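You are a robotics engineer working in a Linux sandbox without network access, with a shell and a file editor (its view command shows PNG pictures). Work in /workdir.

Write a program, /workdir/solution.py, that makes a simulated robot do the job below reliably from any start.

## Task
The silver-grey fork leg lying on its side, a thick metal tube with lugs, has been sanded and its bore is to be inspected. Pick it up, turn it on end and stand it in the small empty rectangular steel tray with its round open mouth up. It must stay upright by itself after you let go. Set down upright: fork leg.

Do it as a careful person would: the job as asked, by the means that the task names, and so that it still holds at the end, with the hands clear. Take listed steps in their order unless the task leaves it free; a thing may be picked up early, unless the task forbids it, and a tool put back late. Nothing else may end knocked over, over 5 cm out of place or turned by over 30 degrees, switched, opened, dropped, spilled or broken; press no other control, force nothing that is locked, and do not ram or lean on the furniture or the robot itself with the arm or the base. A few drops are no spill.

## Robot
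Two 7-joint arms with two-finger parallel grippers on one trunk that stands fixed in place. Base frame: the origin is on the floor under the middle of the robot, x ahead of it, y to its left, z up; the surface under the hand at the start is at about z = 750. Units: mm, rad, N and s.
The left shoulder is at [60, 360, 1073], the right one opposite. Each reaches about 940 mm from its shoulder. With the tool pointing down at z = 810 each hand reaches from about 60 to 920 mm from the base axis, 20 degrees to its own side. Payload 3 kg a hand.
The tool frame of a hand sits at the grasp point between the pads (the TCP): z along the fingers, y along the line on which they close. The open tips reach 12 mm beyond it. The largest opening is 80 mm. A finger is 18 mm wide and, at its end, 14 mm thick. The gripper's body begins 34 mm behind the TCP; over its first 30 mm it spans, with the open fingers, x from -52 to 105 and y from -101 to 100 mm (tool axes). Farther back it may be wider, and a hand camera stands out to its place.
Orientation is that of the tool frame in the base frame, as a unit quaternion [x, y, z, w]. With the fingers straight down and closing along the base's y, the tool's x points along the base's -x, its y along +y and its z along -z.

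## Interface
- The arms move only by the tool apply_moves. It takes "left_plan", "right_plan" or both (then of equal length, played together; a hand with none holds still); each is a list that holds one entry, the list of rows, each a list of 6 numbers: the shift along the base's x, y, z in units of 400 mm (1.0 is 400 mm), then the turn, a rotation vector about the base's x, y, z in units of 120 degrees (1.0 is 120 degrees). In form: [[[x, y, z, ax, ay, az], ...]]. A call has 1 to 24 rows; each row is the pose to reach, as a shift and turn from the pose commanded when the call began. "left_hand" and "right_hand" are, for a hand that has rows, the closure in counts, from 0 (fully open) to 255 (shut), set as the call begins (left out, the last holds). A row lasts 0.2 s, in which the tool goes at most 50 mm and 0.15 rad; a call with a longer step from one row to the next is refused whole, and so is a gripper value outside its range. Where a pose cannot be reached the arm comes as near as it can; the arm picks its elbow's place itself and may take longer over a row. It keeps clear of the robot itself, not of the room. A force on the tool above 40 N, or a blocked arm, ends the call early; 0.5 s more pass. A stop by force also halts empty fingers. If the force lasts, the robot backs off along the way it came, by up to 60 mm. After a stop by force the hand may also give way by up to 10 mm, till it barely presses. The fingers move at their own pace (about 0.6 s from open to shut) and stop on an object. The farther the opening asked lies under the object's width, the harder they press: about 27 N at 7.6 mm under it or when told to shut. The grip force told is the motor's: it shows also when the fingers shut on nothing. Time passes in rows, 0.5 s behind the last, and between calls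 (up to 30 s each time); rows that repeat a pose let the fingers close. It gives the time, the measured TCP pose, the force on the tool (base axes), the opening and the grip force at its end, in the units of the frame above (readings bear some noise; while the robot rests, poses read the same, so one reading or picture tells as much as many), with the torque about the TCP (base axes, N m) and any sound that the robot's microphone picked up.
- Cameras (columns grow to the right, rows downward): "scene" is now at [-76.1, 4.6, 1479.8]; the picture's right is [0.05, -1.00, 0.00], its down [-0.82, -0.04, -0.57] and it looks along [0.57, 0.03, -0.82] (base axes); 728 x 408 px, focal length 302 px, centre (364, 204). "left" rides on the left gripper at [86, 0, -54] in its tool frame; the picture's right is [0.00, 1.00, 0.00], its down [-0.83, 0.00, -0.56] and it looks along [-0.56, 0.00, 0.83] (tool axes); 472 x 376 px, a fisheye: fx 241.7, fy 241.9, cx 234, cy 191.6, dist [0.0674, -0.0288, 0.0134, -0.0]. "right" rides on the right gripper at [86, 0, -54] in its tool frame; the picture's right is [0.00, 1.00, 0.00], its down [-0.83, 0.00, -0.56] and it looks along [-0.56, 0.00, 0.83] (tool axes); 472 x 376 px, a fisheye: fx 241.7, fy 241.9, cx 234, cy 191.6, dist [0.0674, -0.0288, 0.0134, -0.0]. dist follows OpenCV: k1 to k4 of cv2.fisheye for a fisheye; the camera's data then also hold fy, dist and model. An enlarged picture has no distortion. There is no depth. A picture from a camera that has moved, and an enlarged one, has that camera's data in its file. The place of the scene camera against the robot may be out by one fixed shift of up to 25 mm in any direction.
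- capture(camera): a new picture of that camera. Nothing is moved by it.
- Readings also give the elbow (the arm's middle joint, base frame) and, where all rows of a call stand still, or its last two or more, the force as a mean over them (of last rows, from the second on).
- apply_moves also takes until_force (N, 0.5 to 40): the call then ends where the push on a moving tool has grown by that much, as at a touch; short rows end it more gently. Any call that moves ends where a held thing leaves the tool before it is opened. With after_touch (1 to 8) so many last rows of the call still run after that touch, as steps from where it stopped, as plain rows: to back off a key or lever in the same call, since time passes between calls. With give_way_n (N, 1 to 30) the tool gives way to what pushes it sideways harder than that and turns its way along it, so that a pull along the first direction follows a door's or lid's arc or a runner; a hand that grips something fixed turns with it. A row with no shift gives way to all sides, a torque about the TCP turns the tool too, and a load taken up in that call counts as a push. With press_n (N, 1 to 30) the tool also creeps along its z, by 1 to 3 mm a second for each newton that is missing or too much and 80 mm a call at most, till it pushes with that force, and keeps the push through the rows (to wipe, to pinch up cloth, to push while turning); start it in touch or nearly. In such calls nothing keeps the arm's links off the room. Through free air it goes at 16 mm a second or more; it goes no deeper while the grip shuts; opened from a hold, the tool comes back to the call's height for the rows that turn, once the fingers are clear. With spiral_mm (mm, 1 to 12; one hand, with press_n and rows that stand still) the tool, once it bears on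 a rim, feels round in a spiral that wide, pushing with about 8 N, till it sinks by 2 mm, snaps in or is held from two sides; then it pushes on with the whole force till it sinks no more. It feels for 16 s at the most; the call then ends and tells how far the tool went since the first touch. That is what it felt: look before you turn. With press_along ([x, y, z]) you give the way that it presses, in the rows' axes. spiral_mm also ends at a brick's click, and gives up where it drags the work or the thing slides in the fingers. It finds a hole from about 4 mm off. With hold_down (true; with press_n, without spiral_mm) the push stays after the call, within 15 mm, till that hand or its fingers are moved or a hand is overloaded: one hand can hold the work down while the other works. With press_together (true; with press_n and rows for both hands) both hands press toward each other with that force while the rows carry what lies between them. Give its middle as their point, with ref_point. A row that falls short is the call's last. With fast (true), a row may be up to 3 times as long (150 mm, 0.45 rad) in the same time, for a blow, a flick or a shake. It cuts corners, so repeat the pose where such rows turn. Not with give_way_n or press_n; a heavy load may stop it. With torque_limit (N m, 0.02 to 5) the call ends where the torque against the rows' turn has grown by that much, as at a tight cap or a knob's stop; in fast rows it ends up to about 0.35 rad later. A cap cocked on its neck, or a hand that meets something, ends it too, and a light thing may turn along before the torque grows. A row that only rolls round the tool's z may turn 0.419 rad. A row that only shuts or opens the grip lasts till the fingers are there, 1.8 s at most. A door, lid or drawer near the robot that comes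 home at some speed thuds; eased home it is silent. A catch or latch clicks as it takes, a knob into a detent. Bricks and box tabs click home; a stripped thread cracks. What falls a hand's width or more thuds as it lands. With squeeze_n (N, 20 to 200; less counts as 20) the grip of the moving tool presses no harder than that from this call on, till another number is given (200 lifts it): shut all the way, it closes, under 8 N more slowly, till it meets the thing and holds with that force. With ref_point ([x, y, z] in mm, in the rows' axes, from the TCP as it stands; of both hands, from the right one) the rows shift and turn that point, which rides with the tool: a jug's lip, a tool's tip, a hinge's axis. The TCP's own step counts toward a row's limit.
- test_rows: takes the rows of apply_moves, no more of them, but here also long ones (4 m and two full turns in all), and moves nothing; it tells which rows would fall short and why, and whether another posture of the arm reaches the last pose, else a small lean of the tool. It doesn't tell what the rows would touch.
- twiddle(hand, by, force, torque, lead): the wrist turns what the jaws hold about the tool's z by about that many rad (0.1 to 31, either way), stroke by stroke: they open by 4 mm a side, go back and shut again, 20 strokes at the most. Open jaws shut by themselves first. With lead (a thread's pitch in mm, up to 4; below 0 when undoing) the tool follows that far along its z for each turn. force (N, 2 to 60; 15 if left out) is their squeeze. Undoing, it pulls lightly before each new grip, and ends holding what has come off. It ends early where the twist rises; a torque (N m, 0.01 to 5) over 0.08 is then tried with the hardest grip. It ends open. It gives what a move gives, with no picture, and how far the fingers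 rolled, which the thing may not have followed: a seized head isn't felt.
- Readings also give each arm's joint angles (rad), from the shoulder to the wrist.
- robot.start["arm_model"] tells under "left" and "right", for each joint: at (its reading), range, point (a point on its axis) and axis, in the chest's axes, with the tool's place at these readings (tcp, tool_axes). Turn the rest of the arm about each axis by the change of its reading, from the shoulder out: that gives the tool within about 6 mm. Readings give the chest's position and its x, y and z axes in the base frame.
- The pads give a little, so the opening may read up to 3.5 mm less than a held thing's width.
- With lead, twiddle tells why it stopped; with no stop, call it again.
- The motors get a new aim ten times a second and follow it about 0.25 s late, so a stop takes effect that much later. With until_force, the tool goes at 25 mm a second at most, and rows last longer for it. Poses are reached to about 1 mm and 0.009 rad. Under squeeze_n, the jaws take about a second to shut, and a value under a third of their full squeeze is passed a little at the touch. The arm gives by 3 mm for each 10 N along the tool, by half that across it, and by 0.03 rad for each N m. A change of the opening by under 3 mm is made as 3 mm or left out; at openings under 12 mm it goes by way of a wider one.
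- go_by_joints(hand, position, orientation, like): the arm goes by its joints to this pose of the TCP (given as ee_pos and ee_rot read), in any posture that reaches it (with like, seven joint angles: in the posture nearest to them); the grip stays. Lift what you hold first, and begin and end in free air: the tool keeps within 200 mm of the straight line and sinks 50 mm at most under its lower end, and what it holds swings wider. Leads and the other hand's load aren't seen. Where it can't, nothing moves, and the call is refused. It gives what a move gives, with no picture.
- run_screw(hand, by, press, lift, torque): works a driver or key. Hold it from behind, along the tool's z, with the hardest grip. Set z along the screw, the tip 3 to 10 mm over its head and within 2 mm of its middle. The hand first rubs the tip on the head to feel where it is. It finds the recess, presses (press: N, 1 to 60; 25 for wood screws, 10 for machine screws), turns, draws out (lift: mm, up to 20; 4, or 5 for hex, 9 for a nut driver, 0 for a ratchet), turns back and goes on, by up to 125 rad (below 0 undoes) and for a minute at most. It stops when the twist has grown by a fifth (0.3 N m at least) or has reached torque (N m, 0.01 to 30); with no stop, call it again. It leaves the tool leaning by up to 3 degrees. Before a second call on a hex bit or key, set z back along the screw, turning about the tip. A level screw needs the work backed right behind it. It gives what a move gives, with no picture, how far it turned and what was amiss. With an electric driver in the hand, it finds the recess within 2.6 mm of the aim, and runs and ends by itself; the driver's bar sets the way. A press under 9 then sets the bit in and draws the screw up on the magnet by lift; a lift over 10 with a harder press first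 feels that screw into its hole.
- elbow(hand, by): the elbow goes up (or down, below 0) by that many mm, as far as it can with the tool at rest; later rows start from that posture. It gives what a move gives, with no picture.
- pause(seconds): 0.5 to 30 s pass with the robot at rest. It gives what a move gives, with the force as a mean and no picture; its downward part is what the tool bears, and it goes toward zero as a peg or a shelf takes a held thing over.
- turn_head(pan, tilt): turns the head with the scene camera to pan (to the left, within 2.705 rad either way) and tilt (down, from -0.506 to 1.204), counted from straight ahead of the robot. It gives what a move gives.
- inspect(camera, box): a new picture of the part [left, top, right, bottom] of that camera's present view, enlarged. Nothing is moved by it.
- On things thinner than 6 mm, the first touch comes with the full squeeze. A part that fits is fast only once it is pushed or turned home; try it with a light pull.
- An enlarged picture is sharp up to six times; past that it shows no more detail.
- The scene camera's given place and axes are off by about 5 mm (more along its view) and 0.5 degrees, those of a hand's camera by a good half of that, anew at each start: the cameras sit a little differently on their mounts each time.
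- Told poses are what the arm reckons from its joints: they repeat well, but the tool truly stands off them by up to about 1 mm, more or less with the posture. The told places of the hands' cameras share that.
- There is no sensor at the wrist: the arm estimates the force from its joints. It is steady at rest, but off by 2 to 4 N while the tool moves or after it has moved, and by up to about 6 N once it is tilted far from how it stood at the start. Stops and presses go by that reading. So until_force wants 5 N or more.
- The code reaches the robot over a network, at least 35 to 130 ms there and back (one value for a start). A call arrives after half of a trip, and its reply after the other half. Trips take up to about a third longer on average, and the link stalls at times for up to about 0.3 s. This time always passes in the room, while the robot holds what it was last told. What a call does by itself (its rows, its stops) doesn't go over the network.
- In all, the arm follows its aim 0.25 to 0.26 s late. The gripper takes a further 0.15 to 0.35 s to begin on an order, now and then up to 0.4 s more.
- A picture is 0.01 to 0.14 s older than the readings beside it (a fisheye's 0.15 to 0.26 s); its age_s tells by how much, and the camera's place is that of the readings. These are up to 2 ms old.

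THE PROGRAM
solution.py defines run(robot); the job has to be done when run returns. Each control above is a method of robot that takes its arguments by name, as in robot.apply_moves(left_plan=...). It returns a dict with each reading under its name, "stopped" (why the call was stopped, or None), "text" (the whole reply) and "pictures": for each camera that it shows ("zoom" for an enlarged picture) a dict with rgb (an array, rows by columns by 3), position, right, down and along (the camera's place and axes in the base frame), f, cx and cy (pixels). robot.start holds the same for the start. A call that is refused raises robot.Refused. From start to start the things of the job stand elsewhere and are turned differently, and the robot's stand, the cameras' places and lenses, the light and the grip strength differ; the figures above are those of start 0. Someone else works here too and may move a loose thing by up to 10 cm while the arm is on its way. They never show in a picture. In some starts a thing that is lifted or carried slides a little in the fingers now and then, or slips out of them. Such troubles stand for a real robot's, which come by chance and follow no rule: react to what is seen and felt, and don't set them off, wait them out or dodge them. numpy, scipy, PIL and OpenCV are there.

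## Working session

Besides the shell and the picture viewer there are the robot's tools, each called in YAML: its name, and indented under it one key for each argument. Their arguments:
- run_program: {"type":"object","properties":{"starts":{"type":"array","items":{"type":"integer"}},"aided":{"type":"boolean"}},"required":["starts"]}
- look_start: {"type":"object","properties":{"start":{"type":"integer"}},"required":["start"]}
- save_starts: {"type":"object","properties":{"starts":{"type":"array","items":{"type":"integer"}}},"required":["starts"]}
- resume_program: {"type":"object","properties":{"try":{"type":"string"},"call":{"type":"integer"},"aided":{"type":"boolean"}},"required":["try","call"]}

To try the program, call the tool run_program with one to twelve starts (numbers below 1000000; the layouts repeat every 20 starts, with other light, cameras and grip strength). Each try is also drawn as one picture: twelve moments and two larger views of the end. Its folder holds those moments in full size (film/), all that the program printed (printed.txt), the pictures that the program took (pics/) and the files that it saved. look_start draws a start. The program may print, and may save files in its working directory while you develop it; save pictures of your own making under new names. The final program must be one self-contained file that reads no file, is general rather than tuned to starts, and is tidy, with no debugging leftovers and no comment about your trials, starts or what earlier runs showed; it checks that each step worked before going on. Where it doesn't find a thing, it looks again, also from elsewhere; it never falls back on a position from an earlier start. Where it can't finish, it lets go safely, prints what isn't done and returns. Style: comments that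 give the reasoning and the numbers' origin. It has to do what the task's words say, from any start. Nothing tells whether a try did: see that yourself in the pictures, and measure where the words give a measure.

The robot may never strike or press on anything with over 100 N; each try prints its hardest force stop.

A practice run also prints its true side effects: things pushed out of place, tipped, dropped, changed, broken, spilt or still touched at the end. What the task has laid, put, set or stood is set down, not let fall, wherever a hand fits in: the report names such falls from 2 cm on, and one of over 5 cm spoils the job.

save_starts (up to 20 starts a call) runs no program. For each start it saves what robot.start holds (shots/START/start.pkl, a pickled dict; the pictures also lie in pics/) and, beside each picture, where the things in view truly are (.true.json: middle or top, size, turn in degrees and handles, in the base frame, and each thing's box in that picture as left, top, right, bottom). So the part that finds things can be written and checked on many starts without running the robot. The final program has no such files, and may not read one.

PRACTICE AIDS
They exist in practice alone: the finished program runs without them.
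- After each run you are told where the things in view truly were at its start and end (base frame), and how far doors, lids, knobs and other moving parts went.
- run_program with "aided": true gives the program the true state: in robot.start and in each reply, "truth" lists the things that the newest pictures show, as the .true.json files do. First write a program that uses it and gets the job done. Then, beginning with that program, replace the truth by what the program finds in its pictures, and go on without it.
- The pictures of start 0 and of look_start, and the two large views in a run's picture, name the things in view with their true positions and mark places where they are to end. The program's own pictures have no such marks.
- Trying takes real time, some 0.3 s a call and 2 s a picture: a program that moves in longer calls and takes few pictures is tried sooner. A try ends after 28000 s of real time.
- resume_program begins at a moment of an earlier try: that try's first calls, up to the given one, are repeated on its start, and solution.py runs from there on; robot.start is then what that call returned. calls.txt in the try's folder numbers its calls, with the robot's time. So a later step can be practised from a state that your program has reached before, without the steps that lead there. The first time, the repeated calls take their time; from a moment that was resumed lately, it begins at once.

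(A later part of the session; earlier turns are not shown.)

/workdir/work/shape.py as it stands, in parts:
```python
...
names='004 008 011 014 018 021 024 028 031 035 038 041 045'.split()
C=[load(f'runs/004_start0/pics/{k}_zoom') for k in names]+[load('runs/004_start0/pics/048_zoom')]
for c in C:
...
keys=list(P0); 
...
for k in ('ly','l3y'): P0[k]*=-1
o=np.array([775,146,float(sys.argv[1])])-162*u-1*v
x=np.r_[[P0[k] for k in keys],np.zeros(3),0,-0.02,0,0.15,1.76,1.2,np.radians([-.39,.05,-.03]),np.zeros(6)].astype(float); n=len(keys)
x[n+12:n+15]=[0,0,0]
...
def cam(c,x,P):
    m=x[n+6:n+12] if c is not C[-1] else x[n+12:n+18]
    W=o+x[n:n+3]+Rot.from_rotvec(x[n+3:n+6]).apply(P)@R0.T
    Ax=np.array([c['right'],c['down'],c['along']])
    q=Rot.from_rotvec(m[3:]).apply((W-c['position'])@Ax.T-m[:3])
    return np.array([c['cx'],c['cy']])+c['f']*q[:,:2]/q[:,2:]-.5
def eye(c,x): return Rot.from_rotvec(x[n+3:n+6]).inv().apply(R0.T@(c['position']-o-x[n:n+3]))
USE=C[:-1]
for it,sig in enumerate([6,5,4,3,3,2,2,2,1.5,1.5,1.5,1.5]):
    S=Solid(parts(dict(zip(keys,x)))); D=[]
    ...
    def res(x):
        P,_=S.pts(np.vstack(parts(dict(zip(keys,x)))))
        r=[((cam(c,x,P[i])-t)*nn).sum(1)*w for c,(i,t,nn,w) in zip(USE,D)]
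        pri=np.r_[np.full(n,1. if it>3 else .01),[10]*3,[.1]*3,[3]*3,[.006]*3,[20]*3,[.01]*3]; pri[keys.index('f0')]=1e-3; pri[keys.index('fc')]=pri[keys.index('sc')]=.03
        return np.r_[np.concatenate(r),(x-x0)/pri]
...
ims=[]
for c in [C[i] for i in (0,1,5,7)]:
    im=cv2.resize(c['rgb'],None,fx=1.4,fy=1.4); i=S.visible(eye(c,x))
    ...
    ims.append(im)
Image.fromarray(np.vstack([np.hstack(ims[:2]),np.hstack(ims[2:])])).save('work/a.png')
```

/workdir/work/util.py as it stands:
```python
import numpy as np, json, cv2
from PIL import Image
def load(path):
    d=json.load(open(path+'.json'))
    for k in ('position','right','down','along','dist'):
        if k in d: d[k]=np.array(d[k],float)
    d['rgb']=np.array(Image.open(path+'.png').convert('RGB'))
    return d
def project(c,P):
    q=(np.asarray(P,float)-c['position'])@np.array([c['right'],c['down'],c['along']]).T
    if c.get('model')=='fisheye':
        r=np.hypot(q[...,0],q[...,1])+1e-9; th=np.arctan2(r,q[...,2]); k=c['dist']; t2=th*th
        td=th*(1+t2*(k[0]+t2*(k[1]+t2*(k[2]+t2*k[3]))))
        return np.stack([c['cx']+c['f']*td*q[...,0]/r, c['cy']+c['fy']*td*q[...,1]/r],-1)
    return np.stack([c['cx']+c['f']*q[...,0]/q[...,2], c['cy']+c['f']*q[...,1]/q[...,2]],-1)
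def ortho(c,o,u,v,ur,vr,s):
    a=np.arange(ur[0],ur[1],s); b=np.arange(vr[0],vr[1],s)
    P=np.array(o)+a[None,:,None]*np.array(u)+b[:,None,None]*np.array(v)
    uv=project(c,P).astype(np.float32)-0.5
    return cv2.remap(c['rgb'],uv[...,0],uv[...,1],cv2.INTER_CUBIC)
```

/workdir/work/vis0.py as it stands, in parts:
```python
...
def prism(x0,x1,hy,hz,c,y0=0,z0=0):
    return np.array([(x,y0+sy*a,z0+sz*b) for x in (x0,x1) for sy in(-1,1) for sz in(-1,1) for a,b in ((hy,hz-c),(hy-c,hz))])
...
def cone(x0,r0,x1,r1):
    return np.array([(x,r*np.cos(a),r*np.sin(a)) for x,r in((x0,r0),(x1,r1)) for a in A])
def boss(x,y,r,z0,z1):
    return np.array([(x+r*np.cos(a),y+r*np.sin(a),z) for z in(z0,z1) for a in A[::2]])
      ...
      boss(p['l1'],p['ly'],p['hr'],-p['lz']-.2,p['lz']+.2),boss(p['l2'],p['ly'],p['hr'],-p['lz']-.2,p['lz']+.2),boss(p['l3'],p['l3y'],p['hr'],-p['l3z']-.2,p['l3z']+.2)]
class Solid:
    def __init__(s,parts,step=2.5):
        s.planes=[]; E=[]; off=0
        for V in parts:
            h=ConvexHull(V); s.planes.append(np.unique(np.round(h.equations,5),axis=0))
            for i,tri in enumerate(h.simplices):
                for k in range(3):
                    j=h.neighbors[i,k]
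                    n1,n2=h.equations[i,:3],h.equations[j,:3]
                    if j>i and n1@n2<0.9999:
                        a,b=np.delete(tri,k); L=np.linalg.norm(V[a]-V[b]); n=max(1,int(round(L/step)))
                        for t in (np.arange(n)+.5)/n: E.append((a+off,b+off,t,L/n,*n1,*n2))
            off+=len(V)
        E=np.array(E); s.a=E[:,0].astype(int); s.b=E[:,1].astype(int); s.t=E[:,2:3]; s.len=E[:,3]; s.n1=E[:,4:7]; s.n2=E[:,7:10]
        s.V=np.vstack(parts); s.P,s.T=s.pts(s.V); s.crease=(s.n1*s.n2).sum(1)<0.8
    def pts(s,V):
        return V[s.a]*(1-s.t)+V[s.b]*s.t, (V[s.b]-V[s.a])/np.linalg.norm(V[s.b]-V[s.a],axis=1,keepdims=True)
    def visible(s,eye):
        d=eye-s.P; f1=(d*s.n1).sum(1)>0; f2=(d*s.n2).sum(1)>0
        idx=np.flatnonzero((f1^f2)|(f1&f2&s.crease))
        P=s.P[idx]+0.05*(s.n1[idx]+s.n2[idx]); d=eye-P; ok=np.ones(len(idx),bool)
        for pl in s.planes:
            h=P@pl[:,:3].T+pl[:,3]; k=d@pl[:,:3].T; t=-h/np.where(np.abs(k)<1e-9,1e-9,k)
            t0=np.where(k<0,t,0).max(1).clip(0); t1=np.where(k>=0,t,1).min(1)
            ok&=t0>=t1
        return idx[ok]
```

run_program:
  starts: [0,1,2,3,4,5]
  aided: true

```text
start 0: the program crashed; ended at 14 s after 8 calls; force stops 0; side effects: fork leg is still touched; picture: runs/006_start0/film.png
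truly, at the start (base frame, mm): fork leg middle [775.0, 146.0, 772.0], turned -103.0 degrees; small steel tray top [490.0, -219.0, 754.0], turned -15.0 degrees; small steel tray middle [490.0, -219.0, 766.0], turned -15.0 degrees; 14 mm socket middle [723.0, 418.0, 769.0], turned -90.0 degrees; red screwdriver middle [677.0, 480.0, 770.0], turned -32.0 degrees; blue pliers middle [773.0, 492.0, 764.0], turned 16.0 degrees; club hammer middle [812.0, 557.0, 789.0], turned -163.0 degrees; blue pliers handle middle [750.0, 507.0, 763.0], turned to 0.0 degrees (shut 0.0, open 30.0); T-handle socket wrench middle [788.0, 477.0, 765.0], turned -149.0 degrees; wrench battery middle [742.0, -410.0, 784.0], turned -133.0 degrees; ratchet handle middle [729.0, 572.0, 804.0], turned -165.0 degrees; tool tray middle [794.0, 523.0, 775.0], turned -143.0 degrees; emery cloth strip middle [864.0, 55.0, 757.0], its own corners [[798.0, 98.0, 757.0], [906.0, -9.0, 756.0], [927.0, 9.0, 757.0], [819.0, 116.0, 757.0]], 100% lying open; 10 mm spanner middle [837.0, 493.0, 756.0], turned -143.0 degrees; round red rag middle [871.0, 44.0, 753.0], its own corners [[777.0, 88.0, 753.0], [829.0, -47.0, 753.0], [961.0, 2.0, 753.0], [915.0, 137.0, 753.0]], 100% lying open; 12 mm spanner middle [819.0, 519.0, 756.0], turned -142.0 degrees
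truly, at the end (base frame, mm): fork leg middle [776.0, 146.0, 772.0], turned -98.0 degrees; small steel tray top [490.0, -219.0, 754.0], turned -15.0 degrees; emery cloth strip middle [864.0, 55.0, 757.0], its own corners [[798.0, 98.0, 757.0], [906.0, -9.0, 756.0], [927.0, 9.0, 757.0], [819.0, 116.0, 757.0]], 100% lying open; round red rag middle [871.0, 44.0, 753.0], its own corners [[777.0, 88.0, 753.0], [829.0, -47.0, 753.0], [961.0, 2.0, 753.0], [915.0, 137.0, 753.0]], 100% lying open; 14 mm socket middle [723.0, 418.0, 769.0], turned -90.0 degrees; crumpled red rag middle [1041.0, -62.0, 759.0], its own corners [[991.0, -54.0, 755.0], [1026.0, -122.0, 751.0], [1012.0, -91.0, 753.0], [1048.0, 8.0, 769.0]], 50% lying open; T-handle socket wrench middle [788.0, 477.0, 765.0], turned -149.0 degrees; blue pliers middle [773.0, 492.0, 764.0], turned 16.0 degrees; 10 mm spanner middle [837.0, 493.0, 756.0], turned -143.0 degrees; blue pliers handle middle [750.0, 507.0, 763.0], turned to 0.0 degrees (shut 0.0, open 30.0); red screwdriver middle [677.0, 480.0, 770.0], turned -32.0 degrees; tool tray middle [794.0, 523.0, 775.0], turned -143.0 degrees; 12 mm spanner middle [819.0, 519.0, 756.0], turned -142.0 degrees; club hammer middle [812.0, 557.0, 789.0], turned -163.0 degrees; 14 mm spanner middle [797.0, 547.0, 756.0], turned -144.0 degrees; folded dark rag middle [1173.0, -18.0, 757.0], turned -90.0 degrees
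truly, parts that move: blue pliers handle turns from 0 (shut) to 30 (open) degrees: 0 at the start, 0 to 0 on the way, 0 at the end
start t 0.0 [586.9, 249.0, 1027.7] F [0.0, 0.0, 0.0] gap 79.9 0.0 q [0.1, 0.0, 0.1, 2.2, -0.0, 1.0, 0.2]  ([775.0, 146.0, 772.0], -103.0, 89) [490.0, -219.0, 766.0] []
mv t 4.0 [399.7, -620.8, 1200.3] F [0.7, 0.0, 0.2] gap 79.9 0.2 q [-0.1, -0.5, -0.4, 2.2, -0.2, 1.4, -0.5]  ([775.0, 146.0, 772.0], -103.0, 89) None []
mv t 5.9 [449.7, 449.6, 1149.6] F [-0.7, -1.1, -0.5] gap 79.9 0.0 q [-0.1, -0.5, -0.1, 2.4, -0.1, 1.3, -0.2]  ([775.0, 146.0, 772.0], -103.0, 89) None []
app t 9.2 [771.8, 130.8, 974.1] F [0.5, -0.7, 0.6] gap 79.9 0.1 q [0.3, 0.7, 0.1, 1.2, -0.1, 1.2, 1.7]  ([775.0, 146.0, 772.0], -103.0, 89) None []
app t 10.5 [772.2, 130.5, 833.0] F [-0.4, 0.1, -0.2] gap 79.9 0.0 q [0.3, 0.9, 0.1, 1.3, -0.1, 0.9, 1.7]  ([775.0, 146.0, 772.0], -103.0, 89) None []
app t 12.3 [770.3, 130.5, 772.7] F [-0.3, -0.8, 1.0] gap 79.9 0.0 q [0.3, 1.0, 0.1, 1.2, -0.1, 0.9, 1.7]  ([775.0, 146.0, 772.0], -103.0, 89) None []
shut t 14.1 [771.5, 130.5, 772.8] F [0.9, -1.7, 0.5] gap 38.9 26.9 q [0.3, 1.0, 0.1, 1.3, -0.1, 0.9, 1.7]  ([776.0, 146.0, 772.0], -98.0, 89) None []
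Traceback (most recent call last):
  File "solution.py", line 45, in run
    T=np.array(get(r,'small steel tray')['centre']); T[2]=754
               ~~~~~~~~~~~~~~~~~~~~~~~~~^^^^^^^^^^
TypeError: 'NoneType' object is not subscriptable

start 1: the program crashed; ended at 15 s after 8 calls; force stops 0; side effects: fork leg is still touched; picture: runs/006_start1/film.png
truly, at the start (base frame, mm): fork leg middle [775.0, 96.0, 772.0], turned -103.0 degrees; small steel tray top [500.0, -391.0, 754.0], turned 151.0 degrees; small steel tray middle [500.0, -391.0, 766.0], turned 151.0 degrees; wrench battery middle [742.0, -459.0, 784.0], turned -133.0 degrees; wrench battery release key middle [713.0, -506.0, 783.0], turned to -0.0 degrees (shut 0.0, open 12.0); wrench trigger middle [805.0, -552.0, 783.0], slid to -0.0 (shut 0.0, open 7.0); impact wrench middle [813.0, -550.0, 783.0], turned -133.0 degrees; 14 mm socket middle [722.0, 369.0, 769.0], turned -90.0 degrees; emery cloth strip middle [864.0, 5.0, 757.0], its own corners [[798.0, 48.0, 757.0], [906.0, -58.0, 756.0], [927.0, -41.0, 757.0], [819.0, 66.0, 757.0]], 100% lying open; red screwdriver middle [677.0, 430.0, 770.0], turned -32.0 degrees; wrench anvil middle [784.0, -664.0, 781.0], turned to 0.0 degrees (shut 0.0, open 360.0); round red rag middle [871.0, -6.0, 753.0], its own corners [[777.0, 38.0, 753.0], [829.0, -97.0, 753.0], [961.0, -48.0, 753.0], [915.0, 87.0, 753.0]], 100% lying open
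truly, at the end (base frame, mm): fork leg middle [775.0, 96.0, 772.0], turned -101.0 degrees; small steel tray top [500.0, -391.0, 754.0], turned 151.0 degrees; emery cloth strip middle [864.0, 5.0, 757.0], its own corners [[798.0, 48.0, 757.0], [906.0, -58.0, 756.0], [927.0, -41.0, 757.0], [819.0, 66.0, 757.0]], 100% lying open; round red rag middle [871.0, -6.0, 753.0], its own corners [[777.0, 38.0, 753.0], [829.0, -97.0, 753.0], [961.0, -48.0, 753.0], [915.0, 87.0, 753.0]], 100% lying open; 14 mm socket middle [722.0, 369.0, 769.0], turned -90.0 degrees; crumpled red rag middle [1041.0, -112.0, 759.0], its own corners [[991.0, -103.0, 755.0], [1026.0, -172.0, 751.0], [1012.0, -141.0, 753.0], [1048.0, -41.0, 769.0]], 50% lying open; T-handle socket wrench middle [788.0, 427.0, 765.0], turned -149.0 degrees; blue pliers middle [773.0, 442.0, 764.0], turned 16.0 degrees; 10 mm spanner middle [837.0, 443.0, 756.0], turned -143.0 degrees; blue pliers handle middle [750.0, 457.0, 763.0], turned to 0.0 degrees (shut 0.0, open 30.0); red screwdriver middle [677.0, 430.0, 770.0], turned -32.0 degrees; tool tray middle [794.0, 473.0, 775.0], turned -143.0 degrees; 12 mm spanner middle [819.0, 470.0, 756.0], turned -142.0 degrees; club hammer middle [812.0, 507.0, 789.0], turned -163.0 degrees; 14 mm spanner middle [797.0, 497.0, 756.0], turned -144.0 degrees; folded dark rag middle [1173.0, -68.0, 757.0], turned -90.0 degrees
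truly, parts that move: wrench battery release key turns from 0 (shut) to 12 (open) degrees: -0 at the start, -0 to -0 on the way, -0 at the end; wrench trigger slides from 0 (shut) to 7 (open) mm: -0 at the start, -0 to -0 on the way, -0 at the end; wrench anvil turns from 0 (shut) to 360 (open) degrees: 0 at the start, 0 to 0 on the way, 0 at the end; blue pliers handle turns from 0 (shut) to 30 (open) degrees: 0 at the start, 0 to 0 on the way, 0 at the end
start t 0.0 [520.6, 99.4, 1014.4] F [0.0, 0.0, 0.0] gap 80.1 0.2 q [0.4, 0.0, 0.1, 2.2, -0.0, 0.9, 0.5]  ([775.0, 96.0, 772.0], -103.0, 89) [500.0, -391.0, 766.0] []
mv t 3.7 [399.6, -620.0, 1200.2] F [-0.6, 1.3, -0.7] gap 80.1 0.0 q [-0.2, -0.5, -0.4, 2.2, -0.2, 1.4, -0.5]  ([775.0, 96.0, 772.0], -103.0, 89) None []
mv t 6.4 [449.5, 450.4, 1150.7] F [-1.0, 1.5, -0.8] gap 80.1 0.2 q [0.1, -0.5, -0.3, 2.4, -0.1, 1.3, -0.1]  ([775.0, 96.0, 772.0], -103.0, 89) None []
app t 9.8 [772.1, 80.5, 973.4] F [-0.8, 1.2, 0.1] gap 80.1 0.0 q [0.4, 0.8, -0.0, 1.1, 0.0, 1.2, 1.7]  ([775.0, 96.0, 772.0], -103.0, 89) None []
app t 11.3 [770.8, 79.7, 832.0] F [-1.5, 1.2, -0.5] gap 80.1 0.1 q [0.4, 1.0, -0.0, 1.2, 0.0, 1.0, 1.7]  ([775.0, 96.0, 772.0], -103.0, 89) None []
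app t 12.8 [771.3, 80.4, 773.2] F [-0.6, 1.5, -0.9] gap 80.1 0.1 q [0.4, 1.1, -0.0, 1.1, 0.0, 0.9, 1.7]  ([775.0, 96.0, 772.0], -103.0, 89) None []
shut t 14.6 [771.6, 80.8, 773.3] F [-1.5, 1.5, -1.0] gap 39.0 25.5 q [0.4, 1.1, -0.0, 1.1, 0.0, 0.9, 1.7]  ([775.0, 96.0, 772.0], -101.0, 89) None []
Traceback (most recent call last):
  File "solution.py", line 45, in run
    T=np.array(get(r,'small steel tray')['centre']); T[2]=754
               ~~~~~~~~~~~~~~~~~~~~~~~~~^^^^^^^^^^
TypeError: 'NoneType' object is not subscriptable

start 2: the program ran to its end; ended at 35 s after 22 calls; force stops 0; side effects: none; picture: runs/006_start2/film.png
truly, at the start (base frame, mm): fork leg middle [775.0, 196.0, 772.0], turned -103.0 degrees; small steel tray top [456.0, -54.0, 754.0], turned 1.0 degrees; small steel tray middle [456.0, -54.0, 766.0], turned 1.0 degrees; wrench battery middle [742.0, -360.0, 784.0], turned -133.0 degrees; wrench battery release key middle [713.0, -406.0, 783.0], turned to -0.0 degrees (shut 0.0, open 12.0); 14 mm socket middle [723.0, 468.0, 769.0], turned -90.0 degrees; red screwdriver middle [677.0, 530.0, 770.0], turned -32.0 degrees; blue pliers middle [773.0, 542.0, 764.0], turned 16.0 degrees; club hammer middle [812.0, 607.0, 789.0], turned -163.0 degrees; blue pliers handle middle [750.0, 557.0, 763.0], turned to 0.0 degrees (shut 0.0, open 30.0); wrench trigger middle [805.0, -452.0, 783.0], slid to -0.0 (shut 0.0, open 7.0); T-handle socket wrench middle [788.0, 527.0, 765.0], turned -149.0 degrees; ratchet handle middle [729.0, 622.0, 804.0], turned -165.0 degrees
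truly, at the end (base frame, mm): fork leg middle [457.0, -60.0, 916.0], turned -90.0 degrees; small steel tray top [456.0, -54.0, 754.0], turned 1.0 degrees; small steel tray middle [456.0, -54.0, 766.0], turned 1.0 degrees; emery cloth strip middle [864.0, 105.0, 757.0], its own corners [[798.0, 148.0, 757.0], [906.0, 41.0, 756.0], [927.0, 59.0, 757.0], [819.0, 166.0, 757.0]], 100% lying open
truly, parts that move: wrench battery release key turns from 0 (shut) to 12 (open) degrees: -0 at the start, -0 to -0 on the way, -0 at the end; blue pliers handle turns from 0 (shut) to 30 (open) degrees: 0 at the start, 0 to 0 on the way, 0 at the end; wrench trigger slides from 0 (shut) to 7 (open) mm: -0 at the start, -0 to -0 on the way, -0 at the end
 0.1, 1.3, -0.0, 1.1, 1.6]  ([775.0, 196.0, 772.0], -103.0, 89) [456.0, -54.0, 766.0] []
app t 10.7 [771.2, 180.2, 833.6] F [1.8, 0.8, 1.8] gap 80.1 0.1 q [0.2, 0.9, 0.0, 1.4, -0.0, 0.9, 1.6]  ([775.0, 196.0, 772.0], -103.0, 89) [456.0, -54.0, 766.0] []
app t 12.4 [772.0, 180.5, 773.3] F [-0.6, -1.4, 1.4] gap 80.1 0.0 q [0.2, 1.0, 0.0, 1.3, -0.0, 0.8, 1.6]  ([775.0, 196.0, 772.0], -103.0, 89) [456.0, -54.0, 766.0] []
shut t 14.2 [770.9, 180.6, 773.0] F [-0.7, -0.6, 3.3] gap 38.9 43.0 q [0.2, 1.0, 0.0, 1.3, -0.0, 0.8, 1.6]  ([775.0, 196.0, 772.0], -103.0, 89) [456.0, -54.0, 766.0] []
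left hand would fall short: row 5, 8 (row 5: the arm is stretched; short by 78.0 mm and 0.314 rad; no clear posture reaches the last pose from here) ['stopped', 'text', 'left hand would fall short', 'truth', 'pictures']
up1 t 16.2 [779.5, 213.9, 857.2] F [-2.3, -0.2, -6.2] gap 38.9 42.7 q [-0.2, 0.9, 0.3, 1.3, 0.3, 1.1, 1.2]  ([782.0, 227.0, 848.0], -103.0, 58) None []
up2 t 18.1 [796.5, 289.3, 919.7] F [-2.5, -1.7, -7.3] gap 38.9 42.6 q [-0.4, 1.2, 0.5, 0.9, 0.5, 1.5, 1.1]  ([798.0, 296.0, 905.0], -103.0, 28) None []
up3 t 19.4 [801.0, 313.9, 938.5] F [-1.8, -1.6, -6.1] gap 38.9 43.0 q [-0.4, 1.4, 0.7, 0.5, 0.4, 1.8, 1.3]  ([802.0, 318.0, 923.0], -103.0, 19) None []
carry t 23.8 [455.5, -53.6, 997.1] F [-2.6, -1.5, -7.2] gap 38.9 42.8 q [-0.8, 0.9, 1.4, 2.4, 1.7, 0.6, 0.3]  ([456.0, -55.0, 981.0], -90.0, 1) [456.0, -54.0, 766.0] []
mv t 24.6 [455.7, -53.6, 997.2] F [-2.9, -1.8, -7.1] gap 38.9 43.2 q [-0.8, 0.9, 1.4, 2.4, 1.7, 0.6, 0.3]  ([456.0, -55.0, 981.0], -90.0, 1) [456.0, -54.0, 766.0] []
mv t 26.0 [456.4, -54.6, 943.9] F [-3.6, -0.4, -7.0] gap 38.9 43.3 q [-0.7, 1.0, 1.3, 2.3, 1.7, 0.6, 0.1]  ([457.0, -56.0, 928.0], -90.0, 1) [456.0, -54.0, 766.0] []
touch t 28.3 [456.6, -55.0, 932.1] F [-4.4, -1.4, -6.5] gap 38.9 42.7 q [-0.7, 1.0, 1.2, 2.3, 1.7, 0.6, 0.1] stopped in row 9 (left hand): the force on the tool changed by as much ([457.0, -56.0, 916.0], -90.0, 1) [456.0, -54.0, 766.0] []
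open t 30.0 [456.7, -54.7, 932.2] F [-3.7, -1.6, -0.8] gap 79.8 0.1 q [-0.7, 1.0, 1.2, 2.3, 1.6, 0.6, 0.2]  ([457.0, -58.0, 916.0], -90.0, 1) [456.0, -54.0, 766.0] []
mv t 32.0 [455.8, 45.5, 929.4] F [-2.3, -1.5, -2.5] gap 79.8 0.0 q [-0.9, 0.9, 1.2, 2.5, 1.5, 0.8, 0.3]  ([457.0, -60.0, 916.0], -90.0, 0) [456.0, -54.0, 766.0] []
p t 34.5 [456.1, 45.4, 929.6] F [-2.2, -1.5, -2.4] gap 79.8 0.0 q [-0.9, 0.9, 1.2, 2.5, 1.5, 0.8, 0.3]  ([457.0, -60.0, 916.0], -90.0, 0) [456.0, -54.0, 766.0] []

start 3: the program crashed; ended at 15 s after 8 calls; force stops 0; side effects: fork leg is still touched; picture: runs/006_start3/film.png
truly, at the start (base frame, mm): fork leg middle [775.0, 146.0, 772.0], turned -103.0 degrees; small steel tray top [532.0, -312.0, 754.0], turned -10.0 degrees; small steel tray middle [532.0, -312.0, 766.0], turned -10.0 degrees; wrench battery release key middle [713.0, -456.0, 783.0], turned to -0.0 degrees (shut 0.0, open 12.0); wrench battery middle [742.0, -409.0, 784.0], turned -133.0 degrees; 14 mm socket middle [722.0, 419.0, 769.0], turned -90.0 degrees; red screwdriver middle [677.0, 480.0, 770.0], turned -32.0 degrees; wrench trigger middle [805.0, -502.0, 783.0], slid to -0.0 (shut 0.0, open 7.0); blue pliers middle [773.0, 492.0, 764.0], turned 16.0 degrees; club hammer middle [812.0, 557.0, 789.0], turned -163.0 degrees; emery cloth strip middle [864.0, 55.0, 757.0], its own corners [[798.0, 98.0, 757.0], [906.0, -8.0, 756.0], [927.0, 9.0, 757.0], [819.0, 116.0, 757.0]], 100% lying open; blue pliers handle middle [750.0, 507.0, 763.0], turned to 0.0 degrees (shut 0.0, open 30.0); impact wrench middle [813.0, -500.0, 783.0], turned -133.0 degrees; T-handle socket wrench middle [788.0, 477.0, 765.0], turned -149.0 degrees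; round red rag middle [871.0, 44.0, 753.0], its own corners [[777.0, 88.0, 753.0], [829.0, -47.0, 753.0], [961.0, 2.0, 753.0], [915.0, 137.0, 753.0]], 100% lying open
truly, at the end (base frame, mm): fork leg middle [775.0, 146.0, 772.0], turned -108.0 degrees; small steel tray top [532.0, -312.0, 754.0], turned -10.0 degrees; emery cloth strip middle [864.0, 55.0, 757.0], its own corners [[798.0, 98.0, 757.0], [906.0, -8.0, 756.0], [927.0, 9.0, 757.0], [819.0, 116.0, 757.0]], 100% lying open; round red rag middle [871.0, 44.0, 753.0], its own corners [[777.0, 88.0, 753.0], [829.0, -47.0, 753.0], [961.0, 2.0, 753.0], [915.0, 137.0, 753.0]], 100% lying open; 14 mm socket middle [722.0, 419.0, 769.0], turned -90.0 degrees; crumpled red rag middle [1041.0, -62.0, 759.0], its own corners [[991.0, -53.0, 755.0], [1026.0, -122.0, 751.0], [1012.0, -91.0, 753.0], [1048.0, 9.0, 769.0]], 50% lying open; T-handle socket wrench middle [788.0, 477.0, 765.0], turned -149.0 degrees; blue pliers middle [773.0, 492.0, 764.0], turned 16.0 degrees; 10 mm spanner middle [837.0, 493.0, 756.0], turned -143.0 degrees; blue pliers handle middle [750.0, 507.0, 763.0], turned to 0.0 degrees (shut 0.0, open 30.0); red screwdriver middle [677.0, 480.0, 770.0], turned -32.0 degrees; tool tray middle [794.0, 523.0, 775.0], turned -143.0 degrees; 12 mm spanner middle [819.0, 520.0, 756.0], turned -142.0 degrees; club hammer middle [812.0, 557.0, 789.0], turned -163.0 degrees; 14 mm spanner middle [797.0, 547.0, 756.0], turned -144.0 degrees; folded dark rag middle [1173.0, -18.0, 757.0], turned -90.0 degrees
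truly, parts that move: wrench battery release key turns from 0 (shut) to 12 (open) degrees: -0 at the start, -0 to -0 on the way, -0 at the end; wrench trigger slides from 0 (shut) to 7 (open) mm: -0 at the start, -0 to -0 on the way, -0 at the end; blue pliers handle turns from 0 (shut) to 30 (open) degrees: 0 at the start, 0 to 0 on the way, 0 at the end
start t 0.0 [542.0, 205.9, 998.3] F [0.0, 0.0, 0.0] gap 80.0 0.0 q [0.2, -0.0, 0.1, 2.3, 0.0, 0.9, 0.3]  ([775.0, 146.0, 772.0], -103.0, 89) [532.0, -312.0, 766.0] []
mv t 3.8 [399.9, -620.5, 1200.0] F [-0.2, 0.7, -0.7] gap 80.0 0.1 q [-0.2, -0.4, -0.4, 2.2, -0.1, 1.4, -0.5]  ([775.0, 146.0, 772.0], -103.0, 89) None []
mv t 5.9 [449.4, 450.2, 1150.7] F [-0.1, 0.1, 0.1] gap 80.0 0.1 q [0.0, -0.5, -0.2, 2.4, -0.1, 1.3, -0.1]  ([775.0, 146.0, 772.0], -103.0, 89) None []
app t 9.9 [771.7, 131.0, 973.4] F [-0.5, 0.3, 0.6] gap 80.0 0.0 q [0.3, 0.7, 0.0, 1.2, -0.0, 1.2, 1.7]  ([775.0, 146.0, 772.0], -103.0, 89) None []
app t 12.1 [771.5, 129.5, 832.4] F [0.2, 1.7, 0.6] gap 80.0 0.1 q [0.3, 0.9, 0.0, 1.3, -0.0, 0.9, 1.7]  ([775.0, 146.0, 772.0], -103.0, 89) None []
app t 13.6 [771.6, 130.7, 773.5] F [-0.1, 1.9, 0.4] gap 80.0 0.1 q [0.3, 1.0, 0.0, 1.2, -0.0, 0.9, 1.7]  ([775.0, 146.0, 772.0], -103.0, 89) None []
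shut t 15.4 [771.3, 129.9, 772.5] F [-1.0, 2.6, 0.5] gap 39.0 34.9 q [0.3, 1.0, 0.0, 1.2, -0.0, 0.9, 1.7]  ([775.0, 146.0, 772.0], -108.0, 89) None []
Traceback (most recent call last):
  File "solution.py", line 45, in run
    T=np.array(get(r,'small steel tray')['centre']); T[2]=754
               ~~~~~~~~~~~~~~~~~~~~~~~~~^^^^^^^^^^
TypeError: 'NoneType' object is not subscriptable

start 4: the program crashed; ended at 18 s after 8 calls; force stops 0; side effects: fork leg is still touched; picture: runs/006_start4/film.png
truly, at the start (base frame, mm): fork leg middle [775.0, 146.0, 772.0], turned -103.0 degrees; small steel tray top [518.0, -348.0, 754.0], turned -24.0 degrees; small steel tray middle [518.0, -348.0, 766.0], turned -24.0 degrees; wrench battery middle [742.0, -409.0, 784.0], turned -133.0 degrees; wrench battery release key middle [713.0, -456.0, 783.0], turned to -0.0 degrees (shut 0.0, open 12.0); wrench trigger middle [805.0, -502.0, 783.0], slid to -0.0 (shut 0.0, open 7.0); impact wrench middle [813.0, -500.0, 783.0], turned -133.0 degrees; wrench anvil middle [784.0, -614.0, 781.0], turned to 0.0 degrees (shut 0.0, open 360.0); emery cloth strip middle [864.0, 55.0, 757.0], its own corners [[798.0, 98.0, 757.0], [906.0, -8.0, 756.0], [927.0, 9.0, 757.0], [819.0, 116.0, 757.0]], 100% lying open; 14 mm socket middle [722.0, 419.0, 769.0], turned -90.0 degrees
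truly, at the end (base frame, mm): fork leg middle [775.0, 146.0, 772.0], turned -102.0 degrees; small steel tray top [518.0, -348.0, 754.0], turned -24.0 degrees; emery cloth strip middle [864.0, 55.0, 757.0], its own corners [[798.0, 98.0, 757.0], [906.0, -8.0, 756.0], [927.0, 9.0, 757.0], [819.0, 116.0, 757.0]], 100% lying open; round red rag middle [871.0, 44.0, 753.0], its own corners [[777.0, 88.0, 753.0], [829.0, -47.0, 753.0], [961.0, 2.0, 753.0], [915.0, 137.0, 753.0]], 100% lying open; 14 mm socket middle [722.0, 419.0, 769.0], turned -90.0 degrees; crumpled red rag middle [1041.0, -62.0, 759.0], its own corners [[991.0, -53.0, 755.0], [1026.0, -122.0, 751.0], [1012.0, -91.0, 753.0], [1048.0, 9.0, 769.0]], 50% lying open; T-handle socket wrench middle [788.0, 477.0, 765.0], turned -149.0 degrees; blue pliers middle [773.0, 492.0, 764.0], turned 16.0 degrees; 10 mm spanner middle [837.0, 493.0, 756.0], turned -143.0 degrees; blue pliers handle middle [750.0, 507.0, 763.0], turned to 0.0 degrees (shut 0.0, open 30.0); red screwdriver middle [677.0, 480.0, 770.0], turned -32.0 degrees; tool tray middle [794.0, 523.0, 775.0], turned -143.0 degrees; 12 mm spanner middle [819.0, 520.0, 756.0], turned -142.0 degrees; club hammer middle [812.0, 557.0, 789.0], turned -163.0 degrees; 11 mm socket middle [911.0, 513.0, 769.0], turned -90.0 degrees; 14 mm spanner middle [797.0, 547.0, 756.0], turned -144.0 degrees
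truly, parts that move: wrench battery release key turns from 0 (shut) to 12 (open) degrees: -0 at the start, -0 to -0 on the way, -0 at the end; wrench trigger slides from 0 (shut) to 7 (open) mm: -0 at the start, -0 to -0 on the way, -0 at the end; wrench anvil turns from 0 (shut) to 360 (open) degrees: 0 at the start, 0 to 0 on the way, 0 at the end; blue pliers handle turns from 0 (shut) to 30 (open) degrees: 0 at the start, 0 to 0 on the way, 0 at the end
start t 0.0 [555.9, 132.1, 1068.7] F [0.0, 0.0, 0.0] gap 79.9 0.1 q [0.3, -0.0, 0.1, 2.1, 0.0, 1.1, 0.4]  ([775.0, 146.0, 772.0], -103.0, 89) [518.0, -348.0, 766.0] []
mv t 5.0 [400.6, -620.2, 1199.8] F [0.3, 0.4, -0.3] gap 79.9 0.0 q [-0.2, -0.4, -0.4, 2.2, -0.2, 1.4, -0.5]  ([775.0, 146.0, 772.0], -103.0, 89) None []
mv t 8.2 [450.9, 448.8, 1150.0] F [-1.5, 0.5, 0.6] gap 79.9 0.1 q [0.1, -0.5, -0.2, 2.4, -0.1, 1.3, -0.1]  ([775.0, 146.0, 772.0], -103.0, 89) None []
app t 11.7 [771.8, 130.4, 971.9] F [-2.5, 0.2, 0.9] gap 79.9 0.1 q [0.3, 0.7, -0.0, 1.2, 0.0, 1.2, 1.7]  ([775.0, 146.0, 772.0], -103.0, 89) None []
app t 13.8 [770.6, 131.4, 834.2] F [0.1, 0.7, -0.3] gap 79.9 0.0 q [0.3, 0.9, -0.0, 1.3, 0.0, 0.9, 1.6]  ([775.0, 146.0, 772.0], -103.0, 89) None []
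app t 15.6 [770.5, 130.9, 772.3] F [-0.7, 1.2, 1.1] gap 79.9 0.1 q [0.3, 1.0, -0.0, 1.2, 0.0, 0.9, 1.6]  ([775.0, 146.0, 772.0], -103.0, 89) None []
shut t 17.5 [771.5, 130.2, 774.3] F [-0.5, 0.9, 2.7] gap 38.9 30.0 q [0.3, 1.0, -0.0, 1.3, 0.0, 0.9, 1.6]  ([775.0, 146.0, 772.0], -102.0, 89) None []
Traceback (most recent call last):
  File "solution.py", line 45, in run
    T=np.array(get(r,'small steel tray')['centre']); T[2]=754
               ~~~~~~~~~~~~~~~~~~~~~~~~~^^^^^^^^^^
TypeError: 'NoneType' object is not subscriptable

start 5: the program crashed; ended at 15 s after 8 calls; force stops 0; side effects: fork leg is still touched; picture: runs/006_start5/film.png
truly, at the start (base frame, mm): fork leg middle [825.0, 146.0, 772.0], turned -103.0 degrees; small steel tray top [567.0, -273.0, 754.0], turned 80.0 degrees; small steel tray middle [567.0, -273.0, 766.0], turned 80.0 degrees; wrench battery middle [792.0, -410.0, 784.0], turned -133.0 degrees; wrench battery release key middle [763.0, -456.0, 783.0], turned to -0.0 degrees (shut 0.0, open 12.0); 14 mm socket middle [773.0, 418.0, 769.0], turned -90.0 degrees; wrench trigger middle [855.0, -502.0, 783.0], slid to -0.0 (shut 0.0, open 7.0); red screwdriver middle [727.0, 480.0, 770.0], turned -32.0 degrees; impact wrench middle [863.0, -500.0, 783.0], turned -133.0 degrees; club hammer middle [862.0, 557.0, 789.0], turned -163.0 degrees; blue pliers middle [823.0, 492.0, 764.0], turned 16.0 degrees
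truly, at the end (base frame, mm): fork leg middle [825.0, 146.0, 772.0], turned -81.0 degrees; small steel tray top [567.0, -273.0, 754.0], turned 80.0 degrees; emery cloth strip middle [914.0, 55.0, 757.0], its own corners [[848.0, 98.0, 757.0], [956.0, -9.0, 756.0], [977.0, 9.0, 757.0], [869.0, 116.0, 757.0]], 100% lying open; round red rag middle [921.0, 44.0, 753.0], its own corners [[827.0, 88.0, 753.0], [879.0, -47.0, 753.0], [1011.0, 2.0, 753.0], [965.0, 137.0, 753.0]], 100% lying open; 14 mm socket middle [773.0, 418.0, 769.0], turned -90.0 degrees; crumpled red rag middle [1091.0, -62.0, 759.0], its own corners [[1041.0, -54.0, 755.0], [1076.0, -122.0, 751.0], [1062.0, -91.0, 753.0], [1098.0, 8.0, 769.0]], 50% lying open; T-handle socket wrench middle [838.0, 477.0, 765.0], turned -149.0 degrees; blue pliers middle [823.0, 492.0, 764.0], turned 16.0 degrees; 10 mm spanner middle [887.0, 493.0, 756.0], turned -143.0 degrees; blue pliers handle middle [800.0, 507.0, 763.0], turned to 0.0 degrees (shut 0.0, open 30.0); red screwdriver middle [727.0, 480.0, 770.0], turned -32.0 degrees; tool tray middle [844.0, 523.0, 775.0], turned -143.0 degrees; 12 mm spanner middle [869.0, 519.0, 756.0], turned -142.0 degrees; club hammer middle [862.0, 557.0, 789.0], turned -163.0 degrees; 14 mm spanner middle [847.0, 547.0, 756.0], turned -144.0 degrees; folded dark rag middle [1223.0, -18.0, 757.0], turned -90.0 degrees
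truly, parts that move: wrench battery release key turns from 0 (shut) to 12 (open) degrees: -0 at the start, -0 to -0 on the way, -0 at the end; wrench trigger slides from 0 (shut) to 7 (open) mm: -0 at the start, -0 to -0 on the way, -0 at the end; blue pliers handle turns from 0 (shut) to 30 (open) degrees: 0 at the start, 0 to 0 on the way, 0 at the end
start t 0.0 [555.7, 229.0, 1032.5] F [0.0, 0.0, 0.0] gap 79.9 0.0 q [0.2, -0.1, 0.1, 2.2, 0.0, 1.0, 0.3]  ([825.0, 146.0, 772.0], -103.0, 89) [567.0, -273.0, 766.0] []
mv t 4.0 [399.4, -621.0, 1199.6] F [1.1, 2.5, -1.8] gap 79.9 0.1 q [-0.2, -0.5, -0.4, 2.2, -0.2, 1.4, -0.5]  ([825.0, 146.0, 772.0], -103.0, 89) None []
mv t 5.9 [449.0, 450.3, 1150.3] F [0.9, -0.5, 0.6] gap 79.9 0.0 q [-0.0, -0.5, -0.2, 2.4, -0.1, 1.3, -0.2]  ([825.0, 146.0, 772.0], -103.0, 89) None []
app t 9.6 [822.3, 129.8, 973.1] F [-0.2, 0.2, 1.9] gap 79.9 0.1 q [0.3, 1.1, 0.0, 0.6, -0.0, 1.4, 1.6]  ([825.0, 146.0, 772.0], -103.0, 89) None []
app t 10.9 [821.0, 131.2, 833.1] F [-0.3, 1.0, 1.3] gap 79.9 0.1 q [0.3, 1.2, 0.0, 0.8, -0.0, 1.1, 1.6]  ([825.0, 146.0, 772.0], -103.0, 89) None []
app t 12.8 [821.6, 130.4, 773.3] F [-1.1, 1.0, 1.4] gap 79.9 0.1 q [0.3, 1.3, 0.0, 0.7, 0.0, 1.1, 1.6]  ([825.0, 146.0, 772.0], -103.0, 89) None []
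shut t 14.5 [821.4, 129.7, 772.5] F [0.8, 1.1, 1.2] gap 38.9 36.2 q [0.3, 1.3, -0.0, 0.7, -0.0, 1.1, 1.6]  ([825.0, 146.0, 772.0], -81.0, 89) None []
Traceback (most recent call last):
  File "solution.py", line 45, in run
    T=np.array(get(r,'small steel tray')['centre']); T[2]=754
               ~~~~~~~~~~~~~~~~~~~~~~~~~^^^^^^^^^^
TypeError: 'NoneType' object is not subscriptable
```

```bash
cd /workdir; python3 - <<'EOF'
s=open('work/vis0.py').read()
a=s.index('P0=dict'); b=s.index('class Solid')
s=s[:a]+'''P0=dict(fx=32.5,fy=17.5,fz=14,fz0=0,fc=1,sx=181,sy=19,sz=19,sz0=0,sc=2.8,r=19.3,t1=264,t2=288,R=24.4,L=323,f0=0,
  l1=88.,l2=153,ly=35.2,lr=8.5,lz0=-14,lz1=2,l3=228,l3y=-35.2,l3z0=-14,l3z1=2,ax=15.5,ar=6,hr=3.7,br=17)
def parts(p):
    k=(p['R']-p['r'])/(p['t2']-p['t1'])
    return [prism(p['f0'],p['fx']+1,p['fy'],p['fz'],p['fc'],0,p['fz0']),prism(p['fx'],p['sx'],p['sy'],p['sz'],p['sc'],0,p['sz0']),
      cone(p['sx']-1,p['r'],p['t1']+3,p['r']),np.vstack([cone(p['t1']-3,p['r']-3*k,p['t2'],p['R']),cone(0,0,p['L'],p['R'])[32:]]),
      boss(p['l1'],p['ly'],p['lr'],p['lz0'],p['lz1']),boss(p['l2'],p['ly'],p['lr'],p['lz0'],p['lz1']),boss(p['l3'],p['l3y'],p['lr'],p['l3z0'],p['l3z1']),
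      boss(p['ax'],0,p['ar'],-p['fz']-.2+p['fz0'],p['fz']+.2+p['fz0']),cone(p['L']-5,p['br'],p['L']+.2,p['br']),
      boss(p['l1'],p['ly'],p['hr'],p['lz0']-.2,p['lz1']+.2),boss(p['l2'],p['ly'],p['hr'],p['lz0']-.2,p['lz1']+.2),boss(p['l3'],p['l3y'],p['hr'],p['l3z0']-.2,p['l3z1']+.2)]
'''+s[b:]
open('work/vis0.py','w').write(s)
s=open('work/shape.py').read()
s=s.replace("pri[keys.index('sc')]=.03","pri[keys.index('sc')]=.01; pri[n+3]=1e-5; pri[keys.index('sz0')]=.1")
s=s.replace("USE=C[:-1]","""for f in ['005_start0/pics/005_left','005_start0/pics/007_left','005_start0/pics/009_left']:
    c=load('runs/'+f); g=cv2.GaussianBlur(c['rgb'].astype(np.float32),(0,0),1.0); c['gx']=cv2.Sobel(g,-1,1,0)/8; c['gy']=cv2.Sobel(g,-1,0,1)/8; C.insert(-1,c)
USE=C[:-1]""").replace("    return np.array([c['cx'],c['cy']])+c['f']*q[:,:2]/q[:,2:]-.5","    return project(c,q@Ax+c['position'])-.5").replace("for i in (0,1,5,7)","for i in (14,15)").replace("np.vstack([np.hstack(ims[:2]),np.hstack(ims[2:])])","np.hstack(ims)").replace("[6,5,4,3,3,2,2,2,1.5,1.5,1.5,1.5]","[4,4,3,3,2,2,2,2,1.5,1.5,1.5,1.5]").replace("0.15,1.76,1.2,np.radians([-.39,.05,-.03])","0.2,1.2,-.3,np.radians([.08,.05,.03])").replace("-162*u-1*v","-161*u-1*v")
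open('work/shape.py','w').write(s)
EOF
python3 work/shape.py 769
cat > work/t2.py <<'EOF'
import sys; sys.path.insert(0,'work')
from util import *
a=np.radians(-15); u=np.array([np.cos(a),np.sin(a),0]); v=np.array([np.sin(a),-np.cos(a),0])
ims=[]
for n in ['056_zoom','060_zoom']:
    c=load('runs/004_start0/pics/'+n)
    im=ortho(c,[490,-219,782],v,u,(-160,160),(-120,120),0.5).copy()
    for x in range(-160,160,20):
        cv2.line(im,(int((x+160)*2),235),(int((x+160)*2),245),(255,0,0),1); cv2.putText(im,str(x),(int((x+160)*2)-8,258),0,0.3,(255,0,0))
    for y in range(-120,121,20):
        cv2.line(im,(315,int((y+120)*2)),(325,int((y+120)*2)),(255,0,0),1)
    ims.append(im)
a=np.array(Image.open('work/a.png')); b=np.hstack(ims)
Image.fromarray(np.vstack([a[:,:b.shape[1]],b])).save('work/a.png')
EOF
python3 work/t2.py
```

```text
0.46100421778796513
{'fx': 33.2, 'fy': 18.1, 'fz': 14.2, 'fz0': 0.1, 'fc': 1.0, 'sx': 180.3, 'sy': 19.5, 'sz': 19.5, 'sz0': 0.0, 'sc': 4.2, 'r': 19.3, 't1': 264.7, 't2': 287.4, 'R': 24.4, 'L': 322.6, 'f0': 0.0, 'l1': 87.6, 'l2': 152.6, 'ly': -35.2, 'lr': 8.5, 'lz0': -13.5, 'lz1': 1.9, 'l3': 227.8, 'l3y': 35.3, 'l3z0': -13.8, 'l3z1': 1.5, 'ax': 15.3, 'ar': 6.0, 'hr': 3.7, 'br': 16.5}
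[809.49786389 302.93132685 769.18147471] [-1.94554957e-05 -1.06449225e+00  2.21584483e-01] [ 0.26726848  1.5850405  -0.33087522] [-0.00154479  0.05469406  0.04081762]
```

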